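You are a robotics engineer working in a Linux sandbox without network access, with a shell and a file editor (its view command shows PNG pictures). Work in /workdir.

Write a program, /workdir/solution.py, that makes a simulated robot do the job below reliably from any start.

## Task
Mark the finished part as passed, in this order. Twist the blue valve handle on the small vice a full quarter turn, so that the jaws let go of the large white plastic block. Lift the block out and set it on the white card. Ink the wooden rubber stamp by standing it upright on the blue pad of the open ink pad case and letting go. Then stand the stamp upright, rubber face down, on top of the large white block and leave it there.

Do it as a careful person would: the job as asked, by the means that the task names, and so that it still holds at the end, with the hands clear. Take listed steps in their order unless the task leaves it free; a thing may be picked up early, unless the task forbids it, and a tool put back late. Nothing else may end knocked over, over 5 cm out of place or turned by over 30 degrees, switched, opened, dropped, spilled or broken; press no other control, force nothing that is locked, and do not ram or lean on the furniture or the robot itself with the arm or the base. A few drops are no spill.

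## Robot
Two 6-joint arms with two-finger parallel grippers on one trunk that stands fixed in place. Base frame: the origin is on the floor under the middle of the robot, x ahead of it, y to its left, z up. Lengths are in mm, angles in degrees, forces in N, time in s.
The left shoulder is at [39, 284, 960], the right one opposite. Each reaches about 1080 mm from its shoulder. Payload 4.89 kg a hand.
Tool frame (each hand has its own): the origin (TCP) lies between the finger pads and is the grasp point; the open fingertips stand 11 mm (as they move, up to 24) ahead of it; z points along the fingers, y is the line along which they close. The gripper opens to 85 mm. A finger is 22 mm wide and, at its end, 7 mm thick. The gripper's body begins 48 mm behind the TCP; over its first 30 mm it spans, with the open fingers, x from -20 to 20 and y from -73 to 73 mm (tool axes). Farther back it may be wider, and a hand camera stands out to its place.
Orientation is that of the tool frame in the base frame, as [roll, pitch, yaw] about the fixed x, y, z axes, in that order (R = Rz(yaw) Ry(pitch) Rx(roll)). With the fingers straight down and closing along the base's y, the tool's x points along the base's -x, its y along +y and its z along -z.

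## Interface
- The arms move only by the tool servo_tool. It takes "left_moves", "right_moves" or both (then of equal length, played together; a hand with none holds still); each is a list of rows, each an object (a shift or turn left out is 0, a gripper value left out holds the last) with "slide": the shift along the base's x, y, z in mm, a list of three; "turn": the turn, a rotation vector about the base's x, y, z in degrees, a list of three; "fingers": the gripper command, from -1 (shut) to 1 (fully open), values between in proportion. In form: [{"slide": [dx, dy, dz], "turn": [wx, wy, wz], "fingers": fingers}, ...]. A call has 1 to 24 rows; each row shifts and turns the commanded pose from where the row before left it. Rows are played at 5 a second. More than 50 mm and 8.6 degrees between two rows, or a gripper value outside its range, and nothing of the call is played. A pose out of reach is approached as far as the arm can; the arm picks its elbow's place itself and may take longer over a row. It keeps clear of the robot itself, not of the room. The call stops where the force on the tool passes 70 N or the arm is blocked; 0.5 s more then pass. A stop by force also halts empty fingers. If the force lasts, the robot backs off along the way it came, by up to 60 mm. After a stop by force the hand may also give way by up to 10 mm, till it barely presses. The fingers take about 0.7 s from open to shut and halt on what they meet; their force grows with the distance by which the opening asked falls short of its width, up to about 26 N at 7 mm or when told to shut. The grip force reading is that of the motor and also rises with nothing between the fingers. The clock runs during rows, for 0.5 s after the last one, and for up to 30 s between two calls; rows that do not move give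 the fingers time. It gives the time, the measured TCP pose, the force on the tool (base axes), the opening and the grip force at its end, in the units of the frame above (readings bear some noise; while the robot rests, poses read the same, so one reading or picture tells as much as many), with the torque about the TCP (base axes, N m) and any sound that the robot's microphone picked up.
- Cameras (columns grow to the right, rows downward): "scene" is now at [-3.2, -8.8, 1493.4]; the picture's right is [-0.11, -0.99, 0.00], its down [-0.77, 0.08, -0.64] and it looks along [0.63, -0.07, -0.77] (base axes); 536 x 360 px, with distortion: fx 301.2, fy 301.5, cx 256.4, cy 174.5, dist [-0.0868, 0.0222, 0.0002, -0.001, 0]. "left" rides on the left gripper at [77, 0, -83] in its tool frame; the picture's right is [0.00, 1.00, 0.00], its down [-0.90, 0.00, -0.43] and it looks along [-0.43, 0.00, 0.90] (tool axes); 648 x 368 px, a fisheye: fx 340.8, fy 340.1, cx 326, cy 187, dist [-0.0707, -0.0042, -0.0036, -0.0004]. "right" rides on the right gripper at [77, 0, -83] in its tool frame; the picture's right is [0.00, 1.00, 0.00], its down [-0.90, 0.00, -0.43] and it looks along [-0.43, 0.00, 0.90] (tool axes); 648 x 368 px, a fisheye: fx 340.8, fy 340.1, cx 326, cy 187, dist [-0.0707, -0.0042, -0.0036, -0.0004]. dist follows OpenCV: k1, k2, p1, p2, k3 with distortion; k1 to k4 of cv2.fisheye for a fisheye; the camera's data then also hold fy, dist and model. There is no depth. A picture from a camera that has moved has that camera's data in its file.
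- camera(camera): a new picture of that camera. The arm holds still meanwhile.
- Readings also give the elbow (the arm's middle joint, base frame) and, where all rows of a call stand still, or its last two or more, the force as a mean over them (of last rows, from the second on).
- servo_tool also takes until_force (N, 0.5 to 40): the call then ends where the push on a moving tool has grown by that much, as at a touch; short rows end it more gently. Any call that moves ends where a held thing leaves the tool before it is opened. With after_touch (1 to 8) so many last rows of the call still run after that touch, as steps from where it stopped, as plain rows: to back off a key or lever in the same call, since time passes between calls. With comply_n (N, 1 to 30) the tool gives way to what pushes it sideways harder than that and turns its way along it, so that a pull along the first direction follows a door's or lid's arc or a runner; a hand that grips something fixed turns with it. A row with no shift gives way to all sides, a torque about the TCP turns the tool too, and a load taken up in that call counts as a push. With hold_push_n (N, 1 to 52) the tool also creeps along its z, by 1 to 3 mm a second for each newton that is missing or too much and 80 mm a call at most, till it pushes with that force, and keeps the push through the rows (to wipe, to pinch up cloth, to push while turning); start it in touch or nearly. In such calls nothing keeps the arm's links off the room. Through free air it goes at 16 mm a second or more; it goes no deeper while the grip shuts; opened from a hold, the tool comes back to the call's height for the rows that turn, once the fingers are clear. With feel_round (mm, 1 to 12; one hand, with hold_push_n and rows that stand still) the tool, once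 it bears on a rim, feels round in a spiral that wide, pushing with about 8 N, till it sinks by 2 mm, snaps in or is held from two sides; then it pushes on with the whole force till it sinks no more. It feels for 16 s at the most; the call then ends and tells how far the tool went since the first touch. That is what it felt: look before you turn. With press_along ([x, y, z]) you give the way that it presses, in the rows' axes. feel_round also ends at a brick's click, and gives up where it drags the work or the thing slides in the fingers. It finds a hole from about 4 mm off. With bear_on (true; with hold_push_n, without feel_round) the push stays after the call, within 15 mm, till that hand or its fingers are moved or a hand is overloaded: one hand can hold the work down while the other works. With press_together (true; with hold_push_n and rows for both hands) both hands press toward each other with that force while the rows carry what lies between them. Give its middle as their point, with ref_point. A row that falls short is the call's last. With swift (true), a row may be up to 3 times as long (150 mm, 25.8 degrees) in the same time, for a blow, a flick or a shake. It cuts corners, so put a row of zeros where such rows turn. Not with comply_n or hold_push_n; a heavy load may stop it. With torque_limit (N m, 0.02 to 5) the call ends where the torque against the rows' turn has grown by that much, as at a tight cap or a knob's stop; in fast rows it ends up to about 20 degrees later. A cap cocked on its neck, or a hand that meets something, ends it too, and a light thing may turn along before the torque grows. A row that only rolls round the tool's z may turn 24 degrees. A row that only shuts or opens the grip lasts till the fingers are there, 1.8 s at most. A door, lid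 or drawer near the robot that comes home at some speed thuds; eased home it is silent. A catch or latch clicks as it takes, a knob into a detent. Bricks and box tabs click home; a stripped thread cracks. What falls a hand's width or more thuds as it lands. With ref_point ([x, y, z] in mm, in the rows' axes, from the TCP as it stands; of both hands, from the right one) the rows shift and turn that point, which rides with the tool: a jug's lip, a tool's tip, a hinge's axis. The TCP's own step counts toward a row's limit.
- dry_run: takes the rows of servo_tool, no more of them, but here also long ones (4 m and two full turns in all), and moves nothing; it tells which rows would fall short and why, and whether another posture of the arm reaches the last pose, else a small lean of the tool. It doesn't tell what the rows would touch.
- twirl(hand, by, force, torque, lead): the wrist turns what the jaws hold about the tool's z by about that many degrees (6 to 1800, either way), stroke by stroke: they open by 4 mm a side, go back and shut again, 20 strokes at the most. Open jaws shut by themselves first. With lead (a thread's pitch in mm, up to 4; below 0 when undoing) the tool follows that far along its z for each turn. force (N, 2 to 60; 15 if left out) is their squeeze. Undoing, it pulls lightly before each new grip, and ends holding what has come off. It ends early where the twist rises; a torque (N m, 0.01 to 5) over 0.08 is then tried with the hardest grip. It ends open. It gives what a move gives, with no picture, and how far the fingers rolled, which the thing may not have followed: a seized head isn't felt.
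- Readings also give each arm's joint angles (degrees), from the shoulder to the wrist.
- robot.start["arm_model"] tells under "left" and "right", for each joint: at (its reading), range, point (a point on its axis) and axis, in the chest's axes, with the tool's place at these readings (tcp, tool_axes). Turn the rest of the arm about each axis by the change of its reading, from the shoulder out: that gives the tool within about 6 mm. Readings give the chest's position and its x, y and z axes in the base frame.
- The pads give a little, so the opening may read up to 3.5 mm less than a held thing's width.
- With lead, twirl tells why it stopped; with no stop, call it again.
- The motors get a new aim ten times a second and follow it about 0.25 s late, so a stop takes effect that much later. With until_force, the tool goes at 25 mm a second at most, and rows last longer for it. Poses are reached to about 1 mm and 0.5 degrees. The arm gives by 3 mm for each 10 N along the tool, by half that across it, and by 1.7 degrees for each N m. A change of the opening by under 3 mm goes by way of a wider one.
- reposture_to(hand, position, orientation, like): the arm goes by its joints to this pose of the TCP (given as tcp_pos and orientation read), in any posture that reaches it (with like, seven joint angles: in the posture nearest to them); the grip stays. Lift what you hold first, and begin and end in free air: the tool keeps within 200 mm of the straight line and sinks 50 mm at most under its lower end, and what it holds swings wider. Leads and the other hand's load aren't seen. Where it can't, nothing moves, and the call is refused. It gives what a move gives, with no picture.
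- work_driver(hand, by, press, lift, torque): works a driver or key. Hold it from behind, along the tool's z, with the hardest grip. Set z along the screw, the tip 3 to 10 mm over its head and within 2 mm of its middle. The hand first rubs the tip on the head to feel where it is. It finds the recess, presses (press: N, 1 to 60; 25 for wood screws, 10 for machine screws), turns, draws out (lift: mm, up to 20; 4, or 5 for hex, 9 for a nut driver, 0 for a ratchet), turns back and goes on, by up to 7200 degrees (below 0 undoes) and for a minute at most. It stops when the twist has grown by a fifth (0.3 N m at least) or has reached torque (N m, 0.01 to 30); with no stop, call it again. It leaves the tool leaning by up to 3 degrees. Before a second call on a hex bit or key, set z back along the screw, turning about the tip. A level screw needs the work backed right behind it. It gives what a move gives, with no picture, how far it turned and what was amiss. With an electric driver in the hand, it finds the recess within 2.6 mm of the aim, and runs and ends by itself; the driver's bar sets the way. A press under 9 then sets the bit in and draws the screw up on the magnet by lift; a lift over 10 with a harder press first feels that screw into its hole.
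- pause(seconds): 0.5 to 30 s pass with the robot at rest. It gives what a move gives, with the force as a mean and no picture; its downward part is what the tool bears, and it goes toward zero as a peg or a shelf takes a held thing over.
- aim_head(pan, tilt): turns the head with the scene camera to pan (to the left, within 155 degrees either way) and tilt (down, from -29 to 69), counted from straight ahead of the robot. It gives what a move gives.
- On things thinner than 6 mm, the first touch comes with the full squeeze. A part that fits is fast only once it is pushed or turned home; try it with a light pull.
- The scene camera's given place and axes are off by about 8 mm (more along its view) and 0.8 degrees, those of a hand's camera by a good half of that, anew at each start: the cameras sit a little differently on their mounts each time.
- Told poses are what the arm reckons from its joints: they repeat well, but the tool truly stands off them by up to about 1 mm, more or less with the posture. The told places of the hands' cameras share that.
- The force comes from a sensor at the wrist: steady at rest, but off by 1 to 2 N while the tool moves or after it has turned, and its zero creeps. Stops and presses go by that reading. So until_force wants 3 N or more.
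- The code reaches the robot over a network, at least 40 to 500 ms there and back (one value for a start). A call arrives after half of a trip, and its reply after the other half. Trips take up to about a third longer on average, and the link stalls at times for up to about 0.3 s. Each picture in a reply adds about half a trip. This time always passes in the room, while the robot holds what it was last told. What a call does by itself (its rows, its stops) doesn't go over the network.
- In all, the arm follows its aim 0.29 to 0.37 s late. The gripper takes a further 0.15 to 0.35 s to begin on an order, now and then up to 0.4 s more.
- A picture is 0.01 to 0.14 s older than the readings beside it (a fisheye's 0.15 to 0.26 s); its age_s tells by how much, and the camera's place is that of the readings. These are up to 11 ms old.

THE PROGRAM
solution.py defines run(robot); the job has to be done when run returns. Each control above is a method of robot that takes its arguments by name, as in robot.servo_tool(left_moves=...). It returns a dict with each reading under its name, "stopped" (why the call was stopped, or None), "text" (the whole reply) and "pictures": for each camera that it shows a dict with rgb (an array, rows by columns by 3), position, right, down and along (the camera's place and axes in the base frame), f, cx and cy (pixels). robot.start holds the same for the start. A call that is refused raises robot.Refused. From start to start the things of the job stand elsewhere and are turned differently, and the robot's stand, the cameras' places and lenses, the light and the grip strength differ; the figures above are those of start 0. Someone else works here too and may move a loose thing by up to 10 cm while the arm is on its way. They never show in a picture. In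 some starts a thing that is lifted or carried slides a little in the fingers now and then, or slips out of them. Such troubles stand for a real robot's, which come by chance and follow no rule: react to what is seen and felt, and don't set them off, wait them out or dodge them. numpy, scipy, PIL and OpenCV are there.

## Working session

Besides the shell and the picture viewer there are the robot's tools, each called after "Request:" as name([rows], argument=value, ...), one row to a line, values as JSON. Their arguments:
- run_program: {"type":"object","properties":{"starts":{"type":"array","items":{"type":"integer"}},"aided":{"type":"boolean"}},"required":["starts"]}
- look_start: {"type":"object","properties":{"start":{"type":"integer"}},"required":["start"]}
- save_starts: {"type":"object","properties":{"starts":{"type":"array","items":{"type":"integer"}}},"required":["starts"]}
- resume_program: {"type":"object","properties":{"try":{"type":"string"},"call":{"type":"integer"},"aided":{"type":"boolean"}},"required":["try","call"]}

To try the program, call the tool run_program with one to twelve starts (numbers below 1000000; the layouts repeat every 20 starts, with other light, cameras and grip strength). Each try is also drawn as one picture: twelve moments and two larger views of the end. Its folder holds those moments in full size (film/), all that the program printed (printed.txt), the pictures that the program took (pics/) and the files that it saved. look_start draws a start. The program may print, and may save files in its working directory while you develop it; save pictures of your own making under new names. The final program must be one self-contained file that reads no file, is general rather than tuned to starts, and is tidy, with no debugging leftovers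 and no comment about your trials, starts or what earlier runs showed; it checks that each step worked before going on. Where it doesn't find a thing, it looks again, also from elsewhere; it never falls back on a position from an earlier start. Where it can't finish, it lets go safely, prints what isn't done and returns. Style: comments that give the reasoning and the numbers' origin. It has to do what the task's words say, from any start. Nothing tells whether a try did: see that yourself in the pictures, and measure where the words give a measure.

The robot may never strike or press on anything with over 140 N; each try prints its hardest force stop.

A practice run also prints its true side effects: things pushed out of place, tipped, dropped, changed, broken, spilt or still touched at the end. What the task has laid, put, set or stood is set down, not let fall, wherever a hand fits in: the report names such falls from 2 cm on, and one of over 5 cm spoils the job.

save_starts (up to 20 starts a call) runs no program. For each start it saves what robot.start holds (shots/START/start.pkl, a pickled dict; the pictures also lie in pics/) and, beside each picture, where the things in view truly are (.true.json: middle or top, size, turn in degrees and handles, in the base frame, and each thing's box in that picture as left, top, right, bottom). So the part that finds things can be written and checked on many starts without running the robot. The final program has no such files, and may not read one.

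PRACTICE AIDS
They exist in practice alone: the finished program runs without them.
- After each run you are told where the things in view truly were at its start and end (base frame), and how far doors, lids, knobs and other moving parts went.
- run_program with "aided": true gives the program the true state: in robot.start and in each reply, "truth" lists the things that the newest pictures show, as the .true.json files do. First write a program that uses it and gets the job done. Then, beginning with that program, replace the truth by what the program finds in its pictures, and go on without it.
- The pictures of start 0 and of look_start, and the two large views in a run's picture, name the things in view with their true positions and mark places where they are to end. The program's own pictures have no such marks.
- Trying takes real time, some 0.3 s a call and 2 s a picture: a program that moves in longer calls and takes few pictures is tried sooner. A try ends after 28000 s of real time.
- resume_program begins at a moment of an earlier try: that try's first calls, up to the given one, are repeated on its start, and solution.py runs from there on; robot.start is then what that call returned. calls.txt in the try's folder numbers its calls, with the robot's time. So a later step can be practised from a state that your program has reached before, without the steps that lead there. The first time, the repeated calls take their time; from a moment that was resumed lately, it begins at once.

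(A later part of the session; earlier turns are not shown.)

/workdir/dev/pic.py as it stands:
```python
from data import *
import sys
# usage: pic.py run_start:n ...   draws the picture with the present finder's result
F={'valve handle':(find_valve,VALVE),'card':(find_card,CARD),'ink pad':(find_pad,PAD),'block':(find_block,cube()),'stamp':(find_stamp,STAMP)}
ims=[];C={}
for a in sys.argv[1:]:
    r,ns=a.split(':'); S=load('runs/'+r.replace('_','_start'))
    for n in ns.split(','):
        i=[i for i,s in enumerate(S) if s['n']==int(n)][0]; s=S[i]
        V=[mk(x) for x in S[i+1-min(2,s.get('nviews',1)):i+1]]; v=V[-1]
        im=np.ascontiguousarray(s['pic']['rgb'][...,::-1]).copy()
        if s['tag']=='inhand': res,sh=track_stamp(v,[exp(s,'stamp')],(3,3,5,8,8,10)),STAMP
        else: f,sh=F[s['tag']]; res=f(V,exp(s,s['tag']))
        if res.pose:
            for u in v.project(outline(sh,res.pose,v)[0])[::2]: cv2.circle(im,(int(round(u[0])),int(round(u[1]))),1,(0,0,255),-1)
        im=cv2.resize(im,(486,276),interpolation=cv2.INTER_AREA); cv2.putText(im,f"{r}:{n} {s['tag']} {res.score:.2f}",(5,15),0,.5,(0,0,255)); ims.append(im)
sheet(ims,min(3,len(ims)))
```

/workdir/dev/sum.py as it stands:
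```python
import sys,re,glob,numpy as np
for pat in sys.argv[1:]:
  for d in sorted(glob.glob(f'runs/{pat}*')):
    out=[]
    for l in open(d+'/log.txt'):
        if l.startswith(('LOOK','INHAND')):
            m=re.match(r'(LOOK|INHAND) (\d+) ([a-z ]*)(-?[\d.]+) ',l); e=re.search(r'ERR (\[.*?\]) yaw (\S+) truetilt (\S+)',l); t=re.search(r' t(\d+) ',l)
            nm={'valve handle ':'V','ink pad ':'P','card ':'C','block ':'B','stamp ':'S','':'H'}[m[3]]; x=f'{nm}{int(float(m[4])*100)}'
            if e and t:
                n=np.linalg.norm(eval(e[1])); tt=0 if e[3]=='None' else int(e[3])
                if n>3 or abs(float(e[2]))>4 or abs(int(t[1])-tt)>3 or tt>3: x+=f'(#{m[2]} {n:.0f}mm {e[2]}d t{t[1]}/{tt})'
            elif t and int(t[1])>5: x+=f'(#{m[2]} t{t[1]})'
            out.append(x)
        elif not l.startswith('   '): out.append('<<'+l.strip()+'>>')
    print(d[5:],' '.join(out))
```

Request:
run_program(starts=[29,28,31,35,26,33], aided=true)

```text
start 29: the program ran to its end; ended at 205 s after 100 calls; force stops 0; side effects: none; picture: runs/008_start29/film.png
truly, at the start (base frame, mm): vice valve middle [850.0, -195.0, 881.0], turned to 90.0 degrees (shut 0.0, open 90.0); large plastic block middle [800.0, -110.0, 862.0], turned -90.0 degrees; inspection card middle [626.0, -140.0, 830.0], turned -122.0 degrees; rubber stamp middle [567.0, 487.0, 869.0], turned -111.0 degrees; ink pad top [696.0, 310.0, 844.0], turned 36.0 degrees; ink pad middle [675.0, 339.0, 838.0], turned 36.0 degrees; brass cube middle [768.0, 507.0, 850.0], turned -90.0 degrees
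truly, at the end (base frame, mm): vice valve middle [850.0, -195.0, 881.0], turned to -0.0 degrees (shut 0.0, open 90.0); large plastic block middle [627.0, -140.0, 850.0], turned -31.0 degrees; inspection card middle [626.0, -140.0, 830.0], turned -122.0 degrees; rubber stamp middle [626.0, -139.0, 909.0], turned -121.0 degrees; ink pad top [696.0, 310.0, 844.0], turned 36.0 degrees; ink pad middle [675.0, 339.0, 838.0], turned 36.0 degrees
truly, parts that move: vice valve turns from 0 (shut) to 90 (open) degrees: 90 at the start, -0 to 90 on the way, -0 at the end; vice jaw slides from 0 (shut) to 40 (open) mm: 16.4 at the start, -0 to 16.4 on the way, -0 at the end; emergency stop slides from 0 (shut) to 8 (open) mm: 0 at the start, 0 to 0 on the way, 0 at the end; main switch turns from 0 (shut) to 90 (open) degrees: 0 at the start, 0 to 0 on the way, 0 at the end; indexing table turns from 0 (shut) to 36000 (open) degrees: 0 at the start, 0 to 0 on the way, 0 at the end; index key slides from 0 (shut) to 4 (open) mm: -0 at the start, -0 to -0 on the way, -0 at the end; scan key slides from 0 (shut) to 4 (open) mm: -0 at the start, -0 to -0 on the way, -0 at the end; reset key slides from 0 (shut) to 4 (open) mm: -0 at the start, -0 to -0 on the way, -0 at the end
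Done.

start 28: the program ran to its end; ended at 202 s after 104 calls; force stops 0; side effects: none; picture: runs/008_start28/film.png
truly, at the start (base frame, mm): vice valve middle [900.0, -145.0, 881.0], turned to 90.0 degrees (shut 0.0, open 90.0); large plastic block middle [850.0, -60.0, 862.0], turned -90.0 degrees; inspection card middle [712.0, -100.0, 830.0], turned 82.0 degrees; rubber stamp middle [590.0, 280.0, 869.0], turned -174.0 degrees; ink pad top [735.0, 61.0, 844.0], turned -26.0 degrees; ink pad middle [751.0, 94.0, 838.0], turned -26.0 degrees
truly, at the end (base frame, mm): vice valve middle [900.0, -145.0, 881.0], turned to -0.0 degrees (shut 0.0, open 90.0); large plastic block middle [712.0, -101.0, 850.0], turned -98.0 degrees; inspection card middle [712.0, -100.0, 830.0], turned 82.0 degrees; rubber stamp middle [712.0, -101.0, 909.0], turned -98.0 degrees; ink pad top [735.0, 61.0, 844.0], turned -26.0 degrees
truly, parts that move: vice valve turns from 0 (shut) to 90 (open) degrees: 90 at the start, -0 to 90 on the way, -0 at the end; vice jaw slides from 0 (shut) to 40 (open) mm: 16.4 at the start, -0 to 16.4 on the way, -0 at the end; emergency stop slides from 0 (shut) to 8 (open) mm: 0 at the start, 0 to 0 on the way, 0 at the end; main switch turns from 0 (shut) to 90 (open) degrees: 0 at the start, 0 to 0 on the way, 0 at the end; indexing table turns from 0 (shut) to 36000 (open) degrees: 0 at the start, 0 to 0 on the way, 0 at the end; scan key slides from 0 (shut) to 4 (open) mm: -0 at the start, -0 to -0 on the way, -0 at the end; index key slides from 0 (shut) to 4 (open) mm: -0 at the start, -0 to -0 on the way, -0 at the end; reset key slides from 0 (shut) to 4 (open) mm: -0 at the start, -0 to -0 on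 the way, -0 at the end
Done.

start 31: the program ran to its end; ended at 215 s after 115 calls; force stops 0; side effects: none; picture: runs/008_start31/film.png
truly, at the start (base frame, mm): vice valve middle [800.0, -145.0, 881.0], turned to 90.0 degrees (shut 0.0, open 90.0); large plastic block middle [750.0, -60.0, 862.0], turned -90.0 degrees; inspection card middle [484.0, 21.0, 830.0], turned 82.0 degrees; rubber stamp middle [488.0, 187.0, 869.0], turned 105.0 degrees; ink pad top [628.0, 146.0, 844.0], turned -176.0 degrees; ink pad middle [631.0, 110.0, 838.0], turned -176.0 degrees; vice jaw middle [750.0, -88.0, 852.0], slid to 16.4 (shut 0.0, open 40.0); scan key middle [945.0, -180.0, 914.0], slid to -0.0 (shut 0.0, open 4.0); brass cube middle [773.0, 368.0, 850.0], turned -90.0 degrees
truly, at the end (base frame, mm): vice valve middle [800.0, -145.0, 881.0], turned to -0.0 degrees (shut 0.0, open 90.0); large plastic block middle [485.0, 21.0, 850.0], turned -98.0 degrees; inspection card middle [484.0, 21.0, 830.0], turned 82.0 degrees; rubber stamp middle [485.0, 21.0, 909.0], turned 82.0 degrees; ink pad top [628.0, 146.0, 844.0], turned -176.0 degrees
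truly, parts that move: vice valve turns from 0 (shut) to 90 (open) degrees: 90 at the start, -0 to 90 on the way, -0 at the end; vice jaw slides from 0 (shut) to 40 (open) mm: 16.4 at the start, -0 to 16.4 on the way, -0 at the end; scan key slides from 0 (shut) to 4 (open) mm: -0 at the start, -0 to -0 on the way, -0 at the end; index key slides from 0 (shut) to 4 (open) mm: -0 at the start, -0 to -0 on the way, -0 at the end; reset key slides from 0 (shut) to 4 (open) mm: -0 at the start, -0 to -0 on the way, -0 at the end; emergency stop slides from 0 (shut) to 8 (open) mm: 0 at the start, 0 to 0 on the way, 0 at the end; main switch turns from 0 (shut) to 90 (open) degrees: 0 at the start, 0 to 0 on the way, 0 at the end; indexing table turns from 0 (shut) to 36000 (open) degrees: 0 at the start, 0 to 0 on the way, 0 at the end
Trouble: the stamp slipped.
Done.

start 35: the program ran to its end; ended at 216 s after 107 calls; force stops 0; side effects: none; picture: runs/008_start35/film.png
truly, at the start (base frame, mm): vice valve middle [900.0, -245.0, 881.0], turned to 90.0 degrees (shut 0.0, open 90.0); large plastic block middle [850.0, -160.0, 862.0], turned -90.0 degrees; inspection card middle [581.0, 3.0, 830.0], turned 164.0 degrees; rubber stamp middle [609.0, 432.0, 869.0], turned -126.0 degrees; ink pad top [555.0, 263.0, 844.0], turned 174.0 degrees; ink pad middle [551.0, 227.0, 838.0], turned 174.0 degrees
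truly, at the end (base frame, mm): vice valve middle [900.0, -245.0, 881.0], turned to -0.0 degrees (shut 0.0, open 90.0); large plastic block middle [582.0, 2.0, 850.0], turned -106.0 degrees; inspection card middle [581.0, 3.0, 830.0], turned 164.0 degrees; rubber stamp middle [583.0, 0.0, 909.0], turned -102.0 degrees; ink pad top [555.0, 263.0, 844.0], turned 174.0 degrees; ink pad middle [551.0, 227.0, 838.0], turned 174.0 degrees
truly, parts that move: vice valve turns from 0 (shut) to 90 (open) degrees: 90 at the start, -0 to 90 on the way, -0 at the end; vice jaw slides from 0 (shut) to 40 (open) mm: 16.4 at the start, -0 to 16.4 on the way, -0 at the end; indexing table turns from 0 (shut) to 36000 (open) degrees: 0 at the start, 0 to 0 on the way, 0 at the end; blocks drawer slides from 0 (shut) to 380 (open) mm: 0 at the start, 0 to 0 on the way, 0 at the end; reset key slides from 0 (shut) to 4 (open) mm: -0 at the start, -0 to -0 on the way, -0 at the end; main switch turns from 0 (shut) to 90 (open) degrees: 0 at the start, 0 to 0 on the way, 0 at the end; emergency stop slides from 0 (shut) to 8 (open) mm: 0 at the start, 0 to 0 on the way, 0 at the end; index key slides from 0 (shut) to 4 (open) mm: -0 at the start, -0 to -0 on the way, -0 at the end
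Done.

start 26: the program ran to its end; ended at 206 s after 102 calls; force stops 0; side effects: none; picture: runs/008_start26/film.png
truly, at the start (base frame, mm): vice valve middle [900.0, -195.0, 881.0], turned to 90.0 degrees (shut 0.0, open 90.0); large plastic block middle [850.0, -110.0, 862.0], turned -90.0 degrees; inspection card middle [720.0, -51.0, 830.0], turned 26.0 degrees; rubber stamp middle [656.0, 342.0, 869.0], turned -58.0 degrees; ink pad top [588.0, 172.0, 844.0], turned -4.0 degrees; ink pad middle [591.0, 208.0, 838.0], turned -4.0 degrees
truly, at the end (base frame, mm): vice valve middle [900.0, -195.0, 881.0], turned to -0.0 degrees (shut 0.0, open 90.0); large plastic block middle [720.0, -51.0, 850.0], turned -64.0 degrees; inspection card middle [720.0, -51.0, 830.0], turned 26.0 degrees; rubber stamp middle [719.0, -52.0, 909.0], turned -154.0 degrees; ink pad top [588.0, 172.0, 844.0], turned -4.0 degrees
truly, parts that move: vice valve turns from 0 (shut) to 90 (open) degrees: 90 at the start, -0 to 90 on the way, -0 at the end; vice jaw slides from 0 (shut) to 40 (open) mm: 16.4 at the start, -0 to 16.4 on the way, -0 at the end; reset key slides from 0 (shut) to 4 (open) mm: -0 at the start, -0 to -0 on the way, -0 at the end; emergency stop slides from 0 (shut) to 8 (open) mm: 0 at the start, 0 to 0 on the way, 0 at the end; main switch turns from 0 (shut) to 90 (open) degrees: 0 at the start, 0 to 0 on the way, 0 at the end; indexing table turns from 0 (shut) to 36000 (open) degrees: 0 at the start, 0 to 0 on the way, 0 at the end; scan key slides from 0 (shut) to 4 (open) mm: -0 at the start, -0 to -0 on the way, -0 at the end; index key slides from 0 (shut) to 4 (open) mm: -0 at the start, -0 to -0 on the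 way, -0 at the end
Done.

start 33: the program ran to its end; ended at 425 s after 201 calls; force stops 0; side effects: none; picture: runs/008_start33/film.png
truly, at the start (base frame, mm): vice valve middle [800.0, -195.0, 881.0], turned to 90.0 degrees (shut 0.0, open 90.0); large plastic block middle [750.0, -110.0, 862.0], turned -90.0 degrees; inspection card middle [619.0, -171.0, 830.0], turned -28.0 degrees; rubber stamp middle [575.0, 209.0, 869.0], turned 84.0 degrees; ink pad top [532.0, 26.0, 844.0], turned 66.0 degrees; ink pad middle [499.0, 41.0, 838.0], turned 66.0 degrees
truly, at the end (base frame, mm): vice valve middle [800.0, -195.0, 881.0], turned to -0.0 degrees (shut 0.0, open 90.0); large plastic block middle [624.0, -173.0, 850.0], turned -117.0 degrees; inspection card middle [618.0, -170.0, 830.0], turned -28.0 degrees; rubber stamp middle [623.0, -172.0, 909.0], turned -115.0 degrees; ink pad top [532.0, 26.0, 844.0], turned 66.0 degrees
truly, parts that move: vice valve turns from 0 (shut) to 90 (open) degrees: 90 at the start, -0 to 90 on the way, -0 at the end; vice jaw slides from 0 (shut) to 40 (open) mm: 16.4 at the start, -0 to 16.4 on the way, -0 at the end; reset key slides from 0 (shut) to 4 (open) mm: -0 at the start, -0 to -0 on the way, -0 at the end; index key slides from 0 (shut) to 4 (open) mm: -0 at the start, -0 to -0 on the way, -0 at the end; scan key slides from 0 (shut) to 4 (open) mm: -0 at the start, -0 to -0 on the way, -0 at the end; emergency stop slides from 0 (shut) to 8 (open) mm: 0 at the start, 0 to 0 on the way, 0 at the end; main switch turns from 0 (shut) to 90 (open) degrees: 0 at the start, 0 to 0 on the way, 0 at the end; indexing table turns from 0 (shut) to 36000 (open) degrees: 0 at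 the start, 0 to 0 on the way, 0 at the end
Trouble: the stamp slipped.
Trouble: the stamp has fallen over.
Trouble: the block does not stand on the card.
Done.
```

```bash
cd /workdir && python dev/sum.py 008; grep -n "TROUBLE" runs/008_start33/log.txt; awk 'NR>=86' runs/008_start33/log.txt | cut -c1-190
```

```text
008_start26 V78(#3 44mm 90d t0/0) V93 V96 V96 C100 C99 B90 C100 B91 C99 P97(#49 3mm -0d t0/0) P90 S84(#55 4mm -0d t0/0) S93 P97 H82 S94 P95 B89 C100 S94 B99 H92(#92 2mm -0d t4/0) S87
008_start28 V72(#3 45mm 89d t0/0) V96 V87 V96 C99 C90 B88 C96 B91 C89 P0 P98(#50 3mm -1d t0/0) P94 S96 S96 P93 H84 S90 P96 B88 C80 S91 B86 H85(#94 2mm 0d t4/0) S74
008_start29 V95(#3 4mm 8d t0/0) V93 V97 C76 C99 B92 C96 B79 C79 P98(#47 4mm -0d t0/0) P89 S97(#53 4mm -1d t0/0) S86 P97 H83 S87 P90 B86 C100 S89 B87 H88 S78
008_start31 V94(#3 5mm -5d t0/0) V90 V96 C98 C100 B97 C99 B92 C87 P99 P89 S98 S95 <<TROUBLE 62 the stamp slipped>> <<TROUBLE 64 the left arm was stopped on its way>> P97 S85 S84 P89 H88 S92 P94 B83 C99 S91 B87 H94 S85
008_start33 V95 V94 V94 C100 C98 B95 C90 B85 C97 P98 P90 S88 S86 P90 H87 S93 P91 B74 C96 S93 B96 <<TROUBLE 89 the stamp slipped>> B80(#93 50mm -1d t6/0) B80 C94 S70(#98 8mm 0d t92/89) S64(#100 2mm 1d t83/89) S70(#102 2mm 2d t86/89) <<TROUBLE 102 the stamp has fallen over>> P90 S67(#107 5mm 1d t82/89) S71(#109 2mm 2d t86/89) H0 S78 P88 B87(#130 5mm 2d t9/0) C92 <<TROUBLE 132 the block does not stand on the card>> C91 B88(#135 5mm 2d t9/0) C98 B85(#151 1mm 1d t4/0) C99 P87 S80 P99 H77(#166 1mm -5d t2/0) S80 P89 B78(#176 2mm 1d t4/0) C94 S76 B98 H88(#191 2mm 0d t4/0) S80
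008_start35 V0 V60(#5 545mm -9d t0/0) V0 V0 V94 V89 V97 C100 C73 B91 C92 B87 C82 P98 P98 S97 S83 P95 H87 S92 P95 B92 C84 S91 B86 H87 S81
90:TROUBLE 89 the stamp slipped
103:TROUBLE 102 the stamp has fallen over
134:TROUBLE 132 the block does not stand on the card
   86 l 11  185.2 [640.6, -77.7, 938.3] [-179.9, -0.3, 179.7] F [0.0, -0.4, -1.8] Mz 0.0 gap 31.2 21.5 q7 30.1 
LOOK 87 block 0.96 [619.5, -171.8, 850.0] y-28 t0 ERR [0.5, 0.2, 0.0] yaw 0 truetilt 0
   88 l 4  187.8 [640.4, -77.8, 950.6] [-179.9, -0.3, 179.7] F [-0.1, -0.4, -2.6] Mz 0.0 gap 31.2 21.7 q7 30.1 
   89 l 9  190.4 [619.1, -170.0, 950.8] [-179.8, 0.1, 153.2] F [1.0, -0.1, -0.7] Mz 0.0 gap 0.0 16.2 q7 10.2 stopped in row 9 (left hand): the held thing left the tool; the commanded pose is
TROUBLE 89 the stamp slipped
   91 l 3  194.9 [619.8, -169.6, 951.1] [-179.8, 0.1, 153.3] F [0.5, -0.1, -0.5] Mz 0.0 gap 85.2 0.0 q7 10.2 
   92 l 9  197.8 [619.4, -171.5, 1002.5] [-179.9, 0.2, 179.8] F [0.1, -1.0, -1.8] Mz -0.01 gap 85.2 0.1 q7 37.0 
LOOK 93 block 0.80 [568.9, -165.1, 852.7] y62 t6 ERR [-49.1, 10.9, 2.7] yaw -1 truetilt 0
   94 l 5  201.1 [568.5, -165.1, 1001.6] [179.8, 0.0, -179.9] F [0.3, -0.3, -1.6] Mz 0.0 gap 85.2 0.1 q7 39.2 
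LOOK 95 block 0.80 [619.3, -175.1, 850.0] y-26 t0 ERR [1.3, 0.9, 0.0] yaw 1 truetilt 0
   96 l 5  203.9 [619.0, -170.4, 1002.1] [179.8, 0.0, -179.8] F [0.3, -0.3, -1.6] Mz 0.01 gap 85.2 0.1 q7 37.3 
LOOK 97 card 0.94 [619.5, -170.5, 830.0] y-28 t0 ERR [0.5, 0.5, 0.0] yaw 0 truetilt 0
LOOK 98 stamp 0.70 [651.4, -116.9, 840.7] y-168 t92 ERR [3.4, 3.3, -6.4] yaw 0 truetilt 89
   99 l 6  208.2 [651.6, -117.1, 1002.4] [-179.7, 0.0, 179.7] F [1.2, -0.7, -1.8] Mz 0.0 gap 85.2 0.0 q7 32.2 
LOOK 100 stamp 0.64 [649.0, -120.4, 843.3] y-167 t83 ERR [-0.5, -0.9, 2.1] yaw 1 truetilt 89
   101 l 7  211.7 [641.7, -6.8, 1001.7] [180.0, 0.0, -179.9] F [-0.5, -0.2, -2.5] Mz 0.0 gap 85.2 0.1 q7 25.7 
LOOK 102 stamp 0.70 [650.7, -120.9, 843.2] y-166 t86 ERR [1.4, -1.2, -0.1] yaw 2 truetilt 89
TROUBLE 102 the stamp has fallen over
   103 l 7  215.4 [532.6, 26.8, 999.8] [180.0, 0.0, -179.9] F [0.6, -0.7, -1.8] Mz 0.01 gap 85.2 0.0 q7 27.3 
   104 l 5  217.4 [532.5, 26.9, 960.2] [180.0, 0.0, -179.9] F [0.4, -0.7, -1.4] Mz 0.01 gap 85.2 0.1 q7 27.3 
LOOK 105 ink pad 0.90 [532.4, 27.0, 844.0] y66 t0 ERR [0.4, 1.0, 0.0] yaw 0 truetilt None
   106 l 10  221.0 [650.3, -121.1, 960.0] [179.9, 0.0, 179.6] F [-0.1, -0.2, -2.1] Mz 0.0 gap 85.2 0.0 q7 32.5 
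LOOK 107 stamp 0.67 [651.3, -120.0, 836.1] y-167 t82 ERR [2.0, -0.5, -4.4] yaw 1 truetilt 89
   108 l 7  224.5 [640.7, -10.6, 960.5] [-179.9, 0.0, -179.9] F [0.7, -0.5, -1.7] Mz 0.01 gap 85.2 0.1 q7 25.9 
LOOK 109 stamp 0.71 [650.6, -121.4, 843.2] y-166 t86 ERR [0.8, -1.8, -0.1] yaw 2 truetilt 89
   110 l 14  229.7 [637.1, -33.0, 960.6] [-164.0, -13.0, -127.4] F [0.1, -1.2, -4.8] Mz 0.03 gap 85.2 0.1 q7 78.3 
   111 l 14  233.5 [633.5, -54.6, 960.4] [180.0, -41.0, -75.8] F [0.2, -2.5, -6.5] Mz 0.05 gap 85.2 0.1 q7 130.5 
   112 l 4  235.3 [633.3, -54.6, 934.9] [-179.9, -41.0, -75.3] F [0.1, -2.5, -6.5] Mz 0.08 gap 85.2 0.1 q7 131.1 
   113 l 3  237.5 [633.3, -54.6, 935.0] [-179.9, -41.0, -75.3] F [-0.2, -2.4, -6.5] Mz 0.11 gap 55.2 0.0 q7 131.1 
   114 l 20 {'until_force': 6} 242.5 [633.7, -54.6, 859.3] [-179.9, -41.0, -75.3] F [0.5, 0.1, 0.1] Mz -0.05 gap 55.2 0.1 q7 131.1 
   115 l 3  244.7 [633.5, -54.4, 858.4] [-179.9, -41.0, -75.3] F [0.6, 0.2, 1.0] Mz -0.08 gap 30.4 21.6 q7 131.1 
   116 l 3 {'until_force': 12} 246.3 [633.3, -54.3, 868.9] [-179.9, -41.0, -75.3] F [-0.6, 0.2, -1.2] Mz 0.03 gap 30.4 22.4 q7 131.1 
   117 l 5  248.4 [632.9, -54.5, 905.7] [-179.9, -41.0, -75.3] F [-0.1, -0.2, -1.7] Mz -0.01 gap 30.4 21.6 q7 131.1 
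   118 l 17  252.8 [578.2, -12.7, 946.2] [-140.1, 1.0, -139.0] F [0.2, 0.9, 1.8] Mz -0.07 gap 30.4 21.5 q7 68.7 
   119 l 17  257.4 [523.2, 30.0, 944.9] [-179.6, 44.7, 159.0] F [0.4, 2.2, 5.6] Mz -0.22 gap 30.4 21.9 q7 6.1 
INHAND 120 0.00 None  | prior ERR [-1.2, -0.5, -1.2] yaw -3 truetilt 4
   121 l 4  259.8 [522.4, 30.3, 929.5] [-179.9, 45.2, 158.7] F [0.4, 1.9, 5.8] Mz -0.18 gap 30.4 22.1 q7 6.0 
   122 l 14 {'until_force': 4} 263.0 [522.7, 30.2, 913.8] [-179.8, 45.3, 158.8] F [0.7, -0.6, 0.9] Mz 0.02 gap 30.4 21.7 q7 6.0 stopped in row 11 (left hand): the force on the tool changed b
   123 l 3  265.1 [522.6, 30.3, 913.8] [-179.8, 45.3, 158.8] F [0.4, 0.4, 0.1] Mz -0.06 gap 54.4 0.1 q7 6.0 
   124 l 5  267.2 [522.5, 30.1, 963.8] [-179.8, 45.3, 158.8] F [0.8, 0.7, 0.1] Mz -0.13 gap 54.4 0.1 q7 6.0 
   125 l 3  269.4 [522.5, 30.1, 963.7] [-179.8, 45.3, 158.8] F [0.8, 0.7, 0.4] Mz -0.11 gap 85.2 0.1 q7 6.0 
   126 l 14  273.3 [532.1, 27.3, 960.2] [-179.9, 0.0, -179.8] F [-0.5, -0.4, -2.0] Mz -0.06 gap 85.2 0.0 q7 27.4 
LOOK 127 stamp 0.78 [534.5, 25.3, 844.0] y66 t0 ERR [1.5, -0.7, 0.0] yaw -2 truetilt 0
LOOK 128 ink pad 0.88 [532.3, 27.1, 844.0] y66 t0 ERR [0.3, 1.1, 0.0] yaw 0 truetilt None
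   129 l 11  278.0 [619.3, -175.6, 960.2] [-179.9, -0.2, 179.8] F [-0.6, -0.1, -2.2] Mz -0.04 gap 85.2 0.1 q7 37.1 
LOOK 130 block 0.87 [615.4, -174.4, 854.3] y65 t9 ERR [-2.6, 1.6, 4.3] yaw 2 truetilt 0
   131 l 4  281.2 [619.3, -169.7, 960.2] [-179.9, -0.2, -179.7] F [-0.7, -0.4, -2.0] Mz -0.04 gap 85.2 0.1 q7 37.3 
LOOK 132 card 0.92 [619.5, -171.0, 830.0] y-28 t0 ERR [0.5, 0.0, 0.0] yaw 0 truetilt 0
TROUBLE 132 the block does not stand on the card
LOOK 133 card 0.91 [619.5, -170.9, 830.0] y-28 t0 ERR [0.5, 0.1, 0.0] yaw 0 truetilt 0
   134 l 4  284.9 [615.6, -174.8, 959.4] [179.6, 0.3, 179.8] F [-0.4, -0.6, -2.0] Mz -0.05 gap 85.2 0.0 q7 37.4 
LOOK 135 block 0.88 [615.5, -174.4, 854.3] y65 t9 ERR [-2.5, 1.6, 4.3] yaw 2 truetilt 0
   136 l 8  288.3 [617.1, -178.2, 935.1] [173.2, -6.4, 156.0] F [-0.3, -0.5, -0.5] Mz -0.07 gap 85.2 0.0 q7 15.1 
   137 l 3  290.4 [617.1, -178.2, 935.1] [173.2, -6.4, 156.1] F [-0.6, -0.3, -0.4] Mz -0.07 gap 64.4 0.0 q7 15.1 
   138 l 14 {'until_force': 6} 294.2 [617.0, -178.7, 880.8] [173.2, -6.4, 156.1] F [0.3, 0.5, -0.2] Mz 0.02 gap 64.4 0.1 q7 15.1 
   139 l 3  296.9 [617.2, -178.4, 881.3] [173.2, -6.3, 156.0] F [-0.5, 0.6, 2.1] Mz 0.01 gap 41.6 21.5 q7 15.1 
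   140 l 3 {'until_force': 12} 298.6 [617.3, -178.5, 890.2] [173.2, -6.3, 156.1] F [0.3, -0.1, -0.4] Mz 0.0 gap 41.6 22.2 q7 15.1 
   141 l 5  300.6 [617.2, -178.4, 927.1] [173.2, -6.4, 156.1] F [-0.2, -0.2, -0.4] Mz -0.01 gap 41.6 21.7 q7 15.1 
   142 l 9  303.4 [659.3, -231.1, 921.8] [179.9, 0.0, 179.9] F [-0.2, -0.1, -1.1] Mz 0.0 gap 41.6 21.6 q7 38.6 
LOOK 143 card 0.98 [618.9, -171.3, 830.0] y-28 t0 ERR [-0.1, 0.7, 0.0] yaw 0 truetilt 0
   144 l 9  307.1 [619.1, -170.9, 922.8] [-179.5, 0.1, 152.4] F [0.0, 0.2, -0.5] Mz -0.01 gap 40.4 19.3 q7 9.4 
   145 l 5  309.2 [619.3, -171.0, 891.8] [-179.9, -0.3, 151.9] F [0.7, 0.1, 0.2] Mz 0.0 gap 40.4 19.5 q7 9.0 
   146 l 14 {'until_force': 4} 311.5 [619.7, -171.1, 885.4] [-180.0, -0.3, 151.9] F [-0.4, 0.1, -0.1] Mz -0.01 gap 40.4 19.7 q7 9.0 stopped in row 7 (left hand): the force on the tool change
   147 l 3  313.7 [619.7, -171.1, 885.4] [-180.0, -0.3, 151.9] F [-0.7, 0.2, -0.3] Mz 0.0 gap 64.4 0.2 q7 9.0 
   148 l 5  315.7 [619.6, -171.3, 935.9] [-180.0, -0.3, 151.9] F [-0.2, 0.6, -0.5] Mz 0.0 gap 64.4 0.0 q7 9.0 
   149 l 3  317.9 [619.6, -171.2, 935.8] [-180.0, -0.3, 151.9] F [-0.3, 0.7, -0.5] Mz 0.0 gap 85.2 0.1 q7 9.0 
   150 l 9  320.8 [619.3, -171.2, 959.3] [-179.9, -0.2, -179.9] F [-0.6, -0.2, -2.1] Mz 0.01 gap 85.2 0.1 q7 37.2 
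LOOK 151 block 0.85 [623.4, -172.9, 848.7] y64 t4 ERR [-0.6, 0.1, -1.3] yaw 1 truetilt 0
LOOK 152 card 0.99 [619.1, -170.1, 830.0] y-27 t0 ERR [1.1, -0.1, 0.0] yaw 1 truetilt 0
   153 l 11  326.1 [532.1, 27.2, 960.2] [-179.9, 0.1, 180.0] F [-0.5, -0.2, -2.2] Mz 0.02 gap 85.2 0.1 q7 27.1 
LOOK 154 ink pad 0.87 [532.4, 27.0, 844.0] y66 t0 ERR [0.4, 1.0, 0.0] yaw 0 truetilt None
   155 l 4  328.6 [534.2, 24.9, 960.3] [-179.9, 0.1, 180.0] F [-1.1, 0.0, -1.8] Mz 0.0 gap 85.2 0.0 q7 27.2 
LOOK 156 stamp 0.80 [534.3, 25.8, 844.0] y67 t0 ERR [1.3, -0.2, 0.0] yaw -1 truetilt 0
   157 l 8  332.1 [534.5, 26.0, 955.9] [179.9, 0.0, 156.5] F [-0.5, 0.6, -0.9] Mz 0.0 gap 85.2 0.1 q7 3.7 
   158 l 3  334.3 [534.5, 26.0, 955.9] [179.9, 0.0, 156.5] F [-0.3, 0.7, -1.0] Mz 0.01 gap 55.2 0.1 q7 3.7 
   159 l 13 {'until_force': 6} 337.9 [534.5, 25.9, 906.4] [179.9, 0.0, 156.5] F [0.3, -0.9, 0.3] Mz -0.02 gap 55.2 0.1 q7 3.7 
   160 l 3  340.2 [534.5, 25.9, 906.5] [179.9, 0.0, 156.5] F [0.4, -0.9, 0.9] Mz -0.01 gap 31.2 22.2 q7 3.7 
   161 l 3 {'until_force': 12} 341.8 [534.4, 25.7, 916.0] [179.9, 0.0, 156.5] F [-0.5, 0.2, -1.0] Mz -0.02 gap 31.2 21.9 q7 3.7 
   162 l 5  343.8 [534.4, 25.9, 937.9] [179.9, 0.0, 156.5] F [-0.8, 1.1, -1.0] Mz -0.02 gap 31.2 22.0 q7 3.7 
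   163 l 8  346.5 [552.0, -67.7, 937.2] [179.9, -0.3, -179.9] F [-0.9, -0.3, -2.2] Mz 0.01 gap 30.8 21.9 q7 33.7 
LOOK 164 ink pad 0.99 [532.1, 26.4, 844.0] y66 t0 ERR [0.1, 0.4, 0.0] yaw 0 truetilt None
   165 l 8  349.6 [532.6, 26.6, 937.7] [179.9, 0.2, 156.3] F [-0.9, 0.1, -0.4] Mz 0.0 gap 30.8 22.1 q7 3.5 
INHAND 166 0.77 [533.6, 25.8, 875.6] y66 t2 ERR [0.2, -0.3, 0.5] yaw -5 truetilt 0 | prior ERR [0.5, -0.6, 0.2] yaw -5 truetilt 0
   167 l 4  352.0 [531.6, 26.5, 921.5] [179.9, 0.2, 156.3] F [-0.5, 0.3, -0.6] Mz 0.01 gap 30.8 22.0 q7 3.6 
   168 l 14 {'until_force': 4} 354.9 [532.6, 26.4, 906.6] [179.9, 0.2, 156.3] F [-0.2, -0.1, 0.4] Mz 0.02 gap 30.8 21.7 q7 3.5 stopped in row 10 (left hand): the force on the tool changed by
   169 l 3  357.1 [532.5, 26.4, 906.6] [179.9, 0.2, 156.3] F [-0.3, 0.1, -0.1] Mz 0.01 gap 55.6 0.1 q7 3.5 
   170 l 5  359.1 [531.8, 26.6, 956.5] [179.9, 0.2, 156.3] F [0.2, -0.1, -0.4] Mz -0.01 gap 55.6 0.1 q7 3.5 
   171 l 3  361.3 [531.8, 26.6, 956.5] [179.9, 0.2, 156.3] F [0.6, -0.5, -0.6] Mz -0.02 gap 85.2 0.0 q7 3.5 
   172 l 8  364.0 [532.9, 25.6, 959.7] [180.0, -0.1, 179.7] F [-0.2, -0.6, -1.1] Mz 0.01 gap 85.2 0.1 q7 26.9 
LOOK 173 stamp 0.80 [533.1, 26.4, 844.0] y69 t0 ERR [1.1, -0.6, 0.0] yaw -2 truetilt 0
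LOOK 174 ink pad 0.89 [532.4, 26.8, 844.0] y66 t0 ERR [0.4, 0.8, 0.0] yaw 0 truetilt None
   175 l 11  368.8 [623.2, -172.1, 960.3] [179.9, -0.3, -179.7] F [-0.2, -0.3, -1.6] Mz 0.02 gap 85.2 0.0 q7 37.2 
LOOK 176 block 0.78 [623.1, -172.7, 848.7] y64 t4 ERR [-0.9, 0.3, -1.3] yaw 1 truetilt 0
   177 l 4  371.3 [619.3, -170.7, 960.1] [179.9, 0.2, 179.8] F [-0.1, -0.7, -1.3] Mz 0.02 gap 85.2 0.1 q7 36.9 
LOOK 178 card 0.94 [619.0, -170.0, 830.0] y-27 t0 ERR [1.0, 0.0, 0.0] yaw 1 truetilt 0
   179 l 11  375.6 [532.0, 26.7, 959.5] [-180.0, 0.1, 179.8] F [0.2, -0.5, -1.0] Mz 0.01 gap 85.2 0.0 q7 27.0 
LOOK 180 stamp 0.76 [532.9, 26.6, 844.0] y69 t0 ERR [0.9, -0.4, 0.0] yaw -2 truetilt 0
   181 l 7  379.0 [533.3, 26.9, 956.3] [-179.9, -0.2, 159.6] F [-0.1, -0.4, -0.6] Mz 0.0 gap 85.2 0.0 q7 6.7 
   182 l 3  381.0 [533.3, 26.9, 956.3] [-179.9, -0.2, 159.6] F [0.1, -0.5, -0.6] Mz 0.01 gap 55.2 0.0 q7 6.7 
   183 l 13 {'until_force': 6} 384.7 [533.4, 26.7, 905.4] [-179.9, -0.2, 159.6] F [-0.1, 0.4, 0.8] Mz 0.01 gap 55.2 0.0 q7 6.7 
   184 l 3  386.9 [533.4, 26.7, 905.7] [-179.8, -0.2, 159.6] F [0.3, 0.8, 1.2] Mz 0.0 gap 31.2 21.6 q7 6.7 
   185 l 3 {'until_force': 12} 388.5 [533.5, 26.3, 915.3] [-179.9, -0.2, 159.6] F [-0.4, -0.2, -1.1] Mz -0.02 gap 31.2 21.9 q7 6.7 
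   186 l 5  390.6 [533.2, 26.5, 936.4] [-179.9, -0.2, 159.6] F [-0.4, -0.9, -0.9] Mz -0.03 gap 31.2 21.9 q7 6.7 
   187 l 11  393.8 [643.3, -77.7, 937.0] [-179.7, -0.2, 179.9] F [-0.5, -0.6, -1.5] Mz 0.01 gap 31.2 22.1 q7 30.2 
LOOK 188 block 0.98 [623.9, -172.9, 850.0] y63 t0 ERR [-0.1, 0.1, 0.0] yaw 0 truetilt 0
   189 l 4  396.5 [643.4, -77.6, 949.6] [-179.7, -0.2, 179.9] F [-0.6, -1.0, -2.0] Mz -0.01 gap 31.2 21.9 q7 30.2 
   190 l 9  399.4 [624.1, -173.1, 949.8] [-179.7, -0.3, 153.5] F [-0.4, -0.1, -0.3] Mz 0.0 gap 31.2 21.9 q7 10.4 
INHAND 191 0.88 [626.0, -174.1, 888.3] y65 t4 ERR [1.5, -1.0, 0.2] yaw 0 truetilt 0 | prior ERR [1.5, -1.2, 0.1] yaw -2 truetilt 0
   192 l 4  401.8 [625.2, -173.2, 947.0] [-179.7, -0.3, 153.5] F [-1.4, -0.4, -0.7] Mz -0.01 gap 31.2 21.5 q7 10.4 
   193 l 14 {'until_force': 4} 404.6 [624.9, -172.7, 932.0] [-179.7, -0.2, 153.5] F [1.1, -0.2, 1.2] Mz 0.0 gap 31.2 22.2 q7 10.4 stopped in row 10 (left hand): the force on the tool changed
   194 l 3  406.7 [624.9, -172.7, 932.0] [-179.7, -0.3, 153.5] F [0.9, -0.2, 0.4] Mz -0.01 gap 55.6 0.1 q7 10.4 
   195 l 5  408.7 [625.1, -172.9, 982.0] [-179.7, -0.2, 153.5] F [0.7, 0.2, -0.4] Mz 0.0 gap 55.6 0.0 q7 10.4 
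   196 l 3  411.0 [625.0, -172.9, 982.0] [-179.9, 0.2, 153.5] F [0.4, -0.4, 0.3] Mz 0.01 gap 85.2 0.1 q7 10.5 
   197 l 9  413.8 [624.0, -172.6, 984.0] [-179.8, 0.0, 180.0] F [0.4, -0.9, -0.8] Mz 0.03 gap 85.2 0.1 q7 36.9 
LOOK 198 stamp 0.80 [624.7, -172.0, 870.0] y63 t0 ERR [1.7, -0.0, 0.0] yaw -2 truetilt 0
   199 l 4  416.3 [623.7, -172.5, 999.5] [-179.8, 0.0, 180.0] F [0.6, -0.9, -1.2] Mz 0.0 gap 85.2 0.1 q7 36.9 
   200 l 15  420.4 [526.8, 173.5, 1075.2] [179.8, -0.2, 167.3] F [0.7, -0.2, -0.5] Mz 0.02 gap 85.2 0.0 q7 0.5 
   201 l 15  424.4 [430.1, 519.5, 1150.6] [179.9, 0.0, 179.8] F [0.8, -1.1, -1.1] Mz 0.02 gap 85.2 0.0 q7 -35.6 
```

View /workdir/runs/008_start33/film.png

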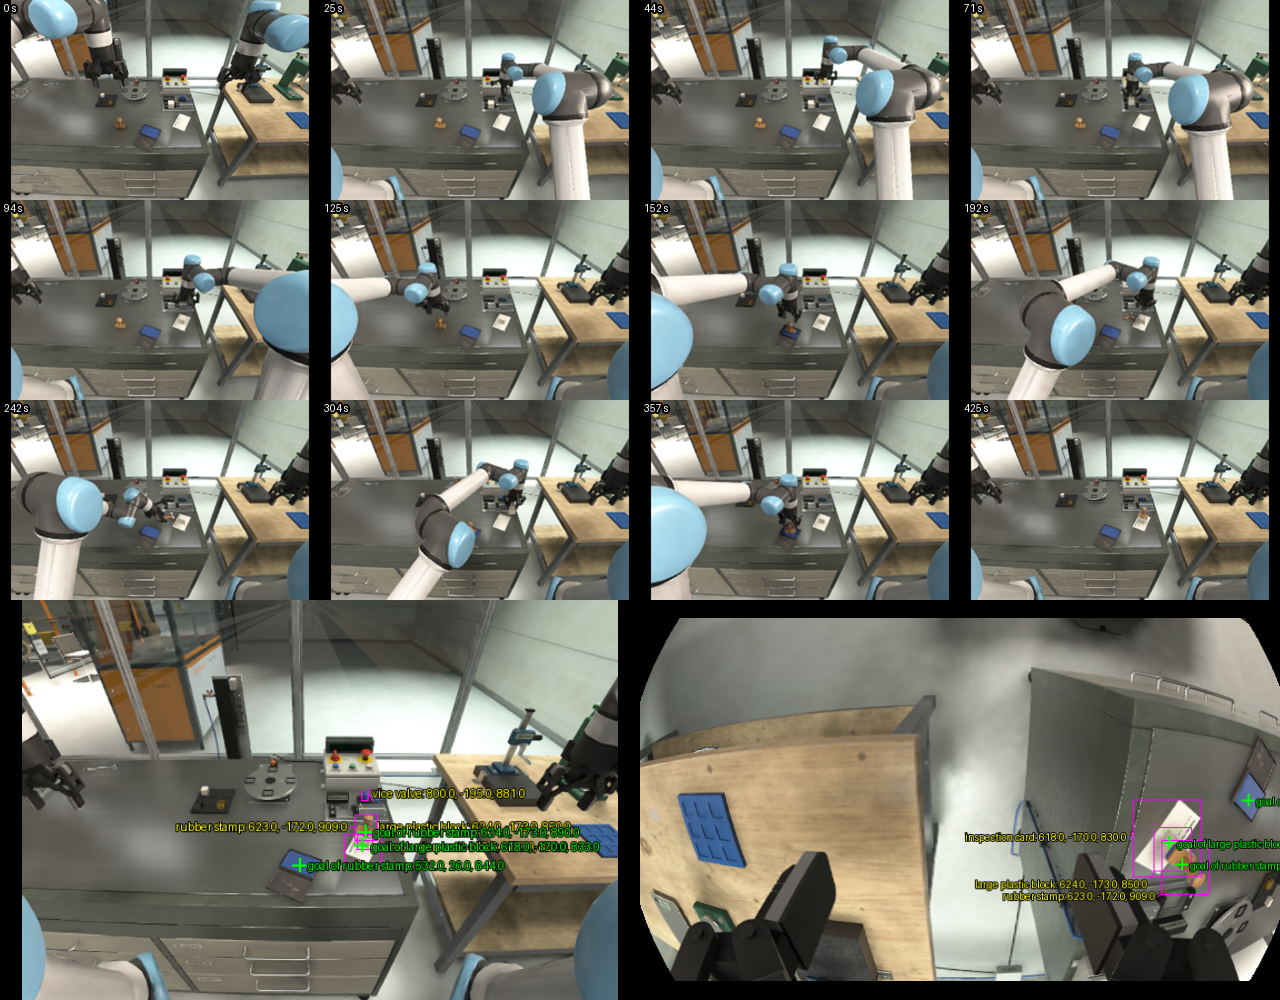

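```bash
cd /workdir && python dev/pic.py 008_33:93,95,130,151,100,107,109,120 008_35:3,5,7 008_26:3; sed -n 58,76p runs/008_start31/log.txt | cut -c1-220; head -14 runs/008_start35/log.txt | cut -c1-160
```

```text
   58 l 3  108.6 [489.1, 186.7, 941.9] [179.8, 0.1, -164.6] F [0.5, 0.8, 0.1] Mz -0.01 gap 55.3 0.0 q7 28.2 
   59 l 13 {'until_force': 6} 111.9 [488.7, 186.4, 892.0] [179.8, 0.1, -164.6] F [0.3, -0.3, 0.4] Mz 0.02 gap 55.3 0.0 q7 28.2 
   60 l 3  113.8 [488.7, 186.4, 892.3] [179.8, 0.1, -164.6] F [0.4, -0.4, 1.1] Mz 0.01 gap 31.1 33.2 q7 28.2 
   61 l 3 {'until_force': 12} 115.2 [488.5, 186.5, 901.7] [179.8, 0.2, -164.6] F [-0.2, -0.3, -1.3] Mz -0.01 gap 31.1 32.6 q7 28.2 
   62 l 5  116.9 [488.6, 186.5, 937.3] [179.8, 0.1, -164.6] F [-0.5, 0.3, -1.1] Mz -0.02 gap 0.0 19.5 q7 28.2 
TROUBLE 62 the stamp slipped
   64 l 5  119.2 [488.8, 186.6, 937.4] [179.8, 0.1, -164.6] F [-0.8, 0.4, -0.9] Mz 0.01 gap 0.0 19.5 q7 28.2 stopped in row 1 (left hand): the held thing left the tool; the commanded pose is now the 
TROUBLE 64 the left arm was stopped on its way
   65 l 5  120.9 [488.1, 186.3, 989.1] [179.8, 0.1, -164.6] F [0.5, 0.0, -1.5] Mz -0.03 gap 0.0 19.6 q7 28.2 
   66 l 8  123.2 [629.2, 145.4, 988.7] [179.8, 0.0, -179.7] F [-0.4, -0.2, -1.2] Mz 0.03 gap 0.0 19.6 q7 13.9 
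LOOK 67 ink pad 0.97 [628.7, 145.4, 844.0] y4 t0 ERR [0.7, -0.6, 0.0] yaw 0 truetilt None
   68 l 8  125.8 [488.6, 187.5, 989.4] [-179.8, 0.1, 179.8] F [-0.4, 0.1, -1.9] Mz 0.02 gap 0.0 19.5 q7 12.2 
LOOK 69 stamp 0.85 [494.9, 175.1, 830.0] y94 t0 ERR [-0.1, -0.9, 0.0] yaw -1 truetilt 0
   70 l 7  128.5 [484.7, 285.2, 989.1] [-179.8, 0.1, 179.8] F [-0.4, -0.3, -0.8] Mz 0.04 gap 0.0 19.9 q7 -0.2 
LOOK 71 stamp 0.84 [495.7, 175.0, 830.0] y96 t0 ERR [0.7, -1.0, 0.0] yaw 1 truetilt 0
   72 l 7  131.2 [495.0, 174.7, 988.9] [179.8, -0.1, -173.6] F [-0.6, 0.0, -0.7] Mz 0.02 gap 0.0 19.7 q7 20.4 
   73 l 5  132.9 [495.8, 174.9, 941.8] [179.8, -0.1, -173.6] F [-0.1, 0.2, -0.3] Mz 0.02 gap 0.0 19.5 q7 20.3 
   74 l 3  135.0 [495.8, 174.9, 941.9] [179.8, -0.1, -173.6] F [-0.2, -0.1, -0.4] Mz 0.02 gap 55.6 0.0 q7 20.3 
   75 l 13 {'until_force': 6} 138.3 [496.7, 175.1, 892.7] [179.8, -0.1, -173.6] F [0.0, -0.4, -0.3] Mz 0.01 gap 55.6 0.1 q7 20.3 
   1 l 13  3.4 [429.5, 520.8, 1149.8] [-180.0, 0.1, 179.8] F [-0.3, 0.8, 0.2] Mz 0.02 gap 85.0 0.0 q7 -36.0 
   2 r 21  8.4 [539.7, -119.5, 1070.0] [-179.8, 0.0, -179.9] F [0.6, 0.4, 0.3] Mz -0.01 gap 85.0 0.1 q7 18.4 
LOOK 3 valve handle 0.00 None 
   4 r 9  11.3 [539.6, -300.6, 1069.6] [179.8, 0.1, -179.9] F [0.0, 0.6, 0.2] Mz 0.0 gap 85.0 0.1 q7 -1.9 
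LOOK 5 valve handle 0.60 [576.2, 193.3, 866.0] y81 t0 ERR [-323.8, 438.3, 0.0] yaw -9 truetilt None
   6 r 20  16.4 [576.6, 193.0, 1000.2] [179.8, 0.0, 180.0] F [-0.3, -0.1, 0.6] Mz -0.01 gap 85.0 0.1 q7 40.2 
   7 r 5  18.2 [576.2, 193.5, 960.4] [-179.7, 0.1, -180.0] F [-0.1, 0.3, 0.5] Mz 0.01 gap 85.0 0.0 q7 40.4 
LOOK 8 valve handle 0.00 None 
   9 r 5  20.2 [576.4, 193.5, 999.9] [-179.7, 0.1, -180.0] F [0.1, 0.1, -0.5] Mz 0.01 gap 85.0 0.1 q7 40.4 
   10 r 15  24.0 [730.4, -120.0, 1069.7] [180.0, 0.1, -179.9] F [0.2, 0.3, 0.0] Mz 0.0 gap 85.0 0.1 q7 13.6 
LOOK 11 valve handle 0.00 None 
   12 r 9  26.8 [730.0, -300.2, 1070.6] [179.8, -0.4, 179.6] F [0.0, 0.3, -0.2] Mz 0.01 gap 85.0 0.1 q7 -0.8 
LOOK 13 valve handle 0.94 [900.8, -245.6, 866.0] y89 t0 ERR [0.8, -0.6, 0.0] yaw -1 truetilt None
   14 r 10  29.8 [899.9, -245.6, 999.5] [179.8, 0.0, -179.9] F [0.1, 0.2, 0.7] Mz 0.01 gap 85.0 0.0 q7 2.6 Traceback (most recent call last):
  File "/workdir/dev/pic.py", line 9, in <module>
    i=[i for i,s in enumerate(S) if s['n']==int(n)][0]; s=S[i]
      ~~~~~~~~~~~~~~~~~~~~~~~~~~~~~~~~~~~~~~~~~~~~~^^^
IndexError: list index out of range
```

View /workdir/dev/m.png

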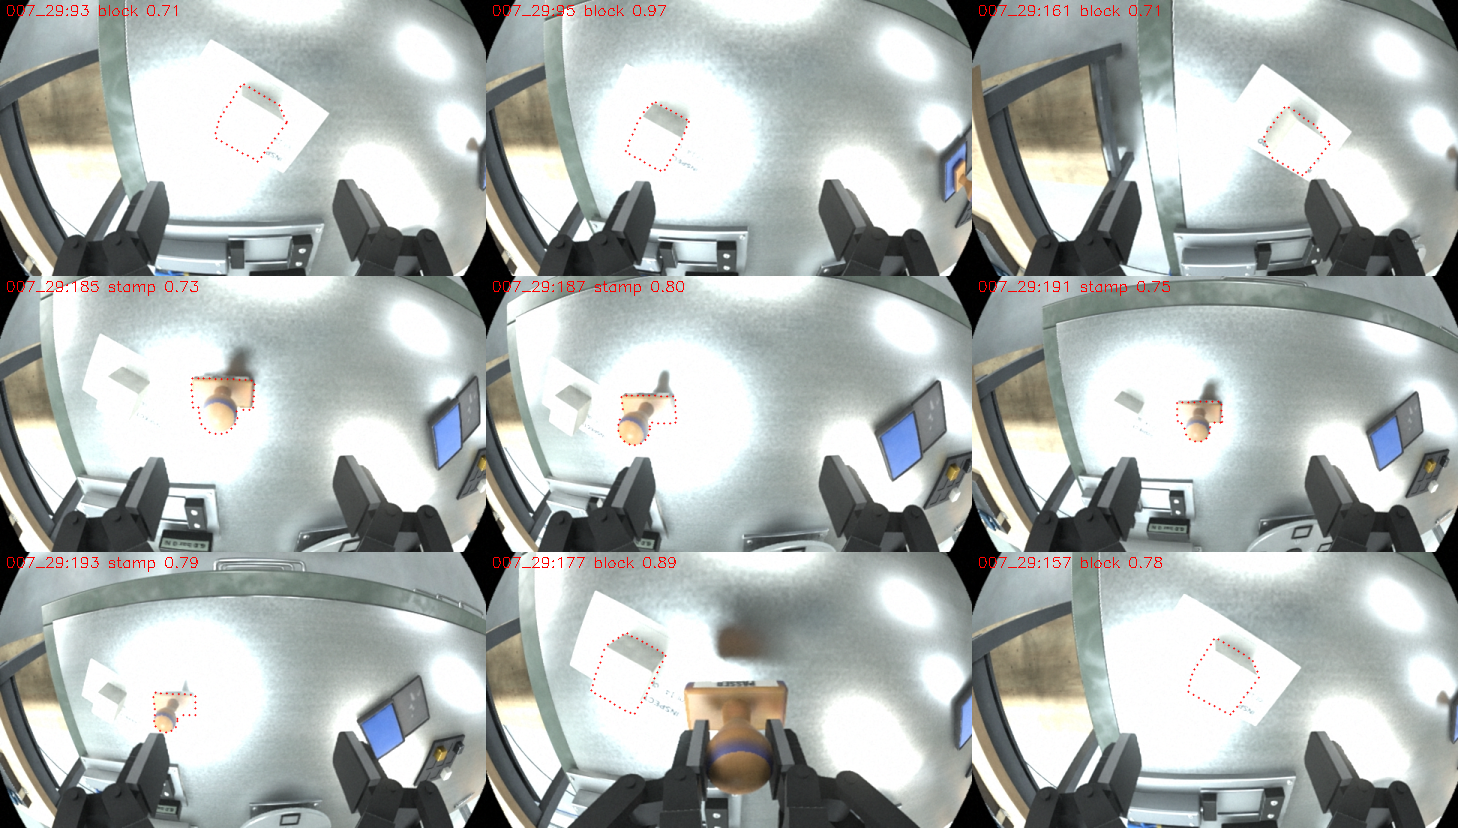

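```bash
cd /workdir && python dev/pic.py 008_33:93,95,130,151,100,107,109,120 008_35:3,5,11 008_26:3
```

```text
(no output)
```

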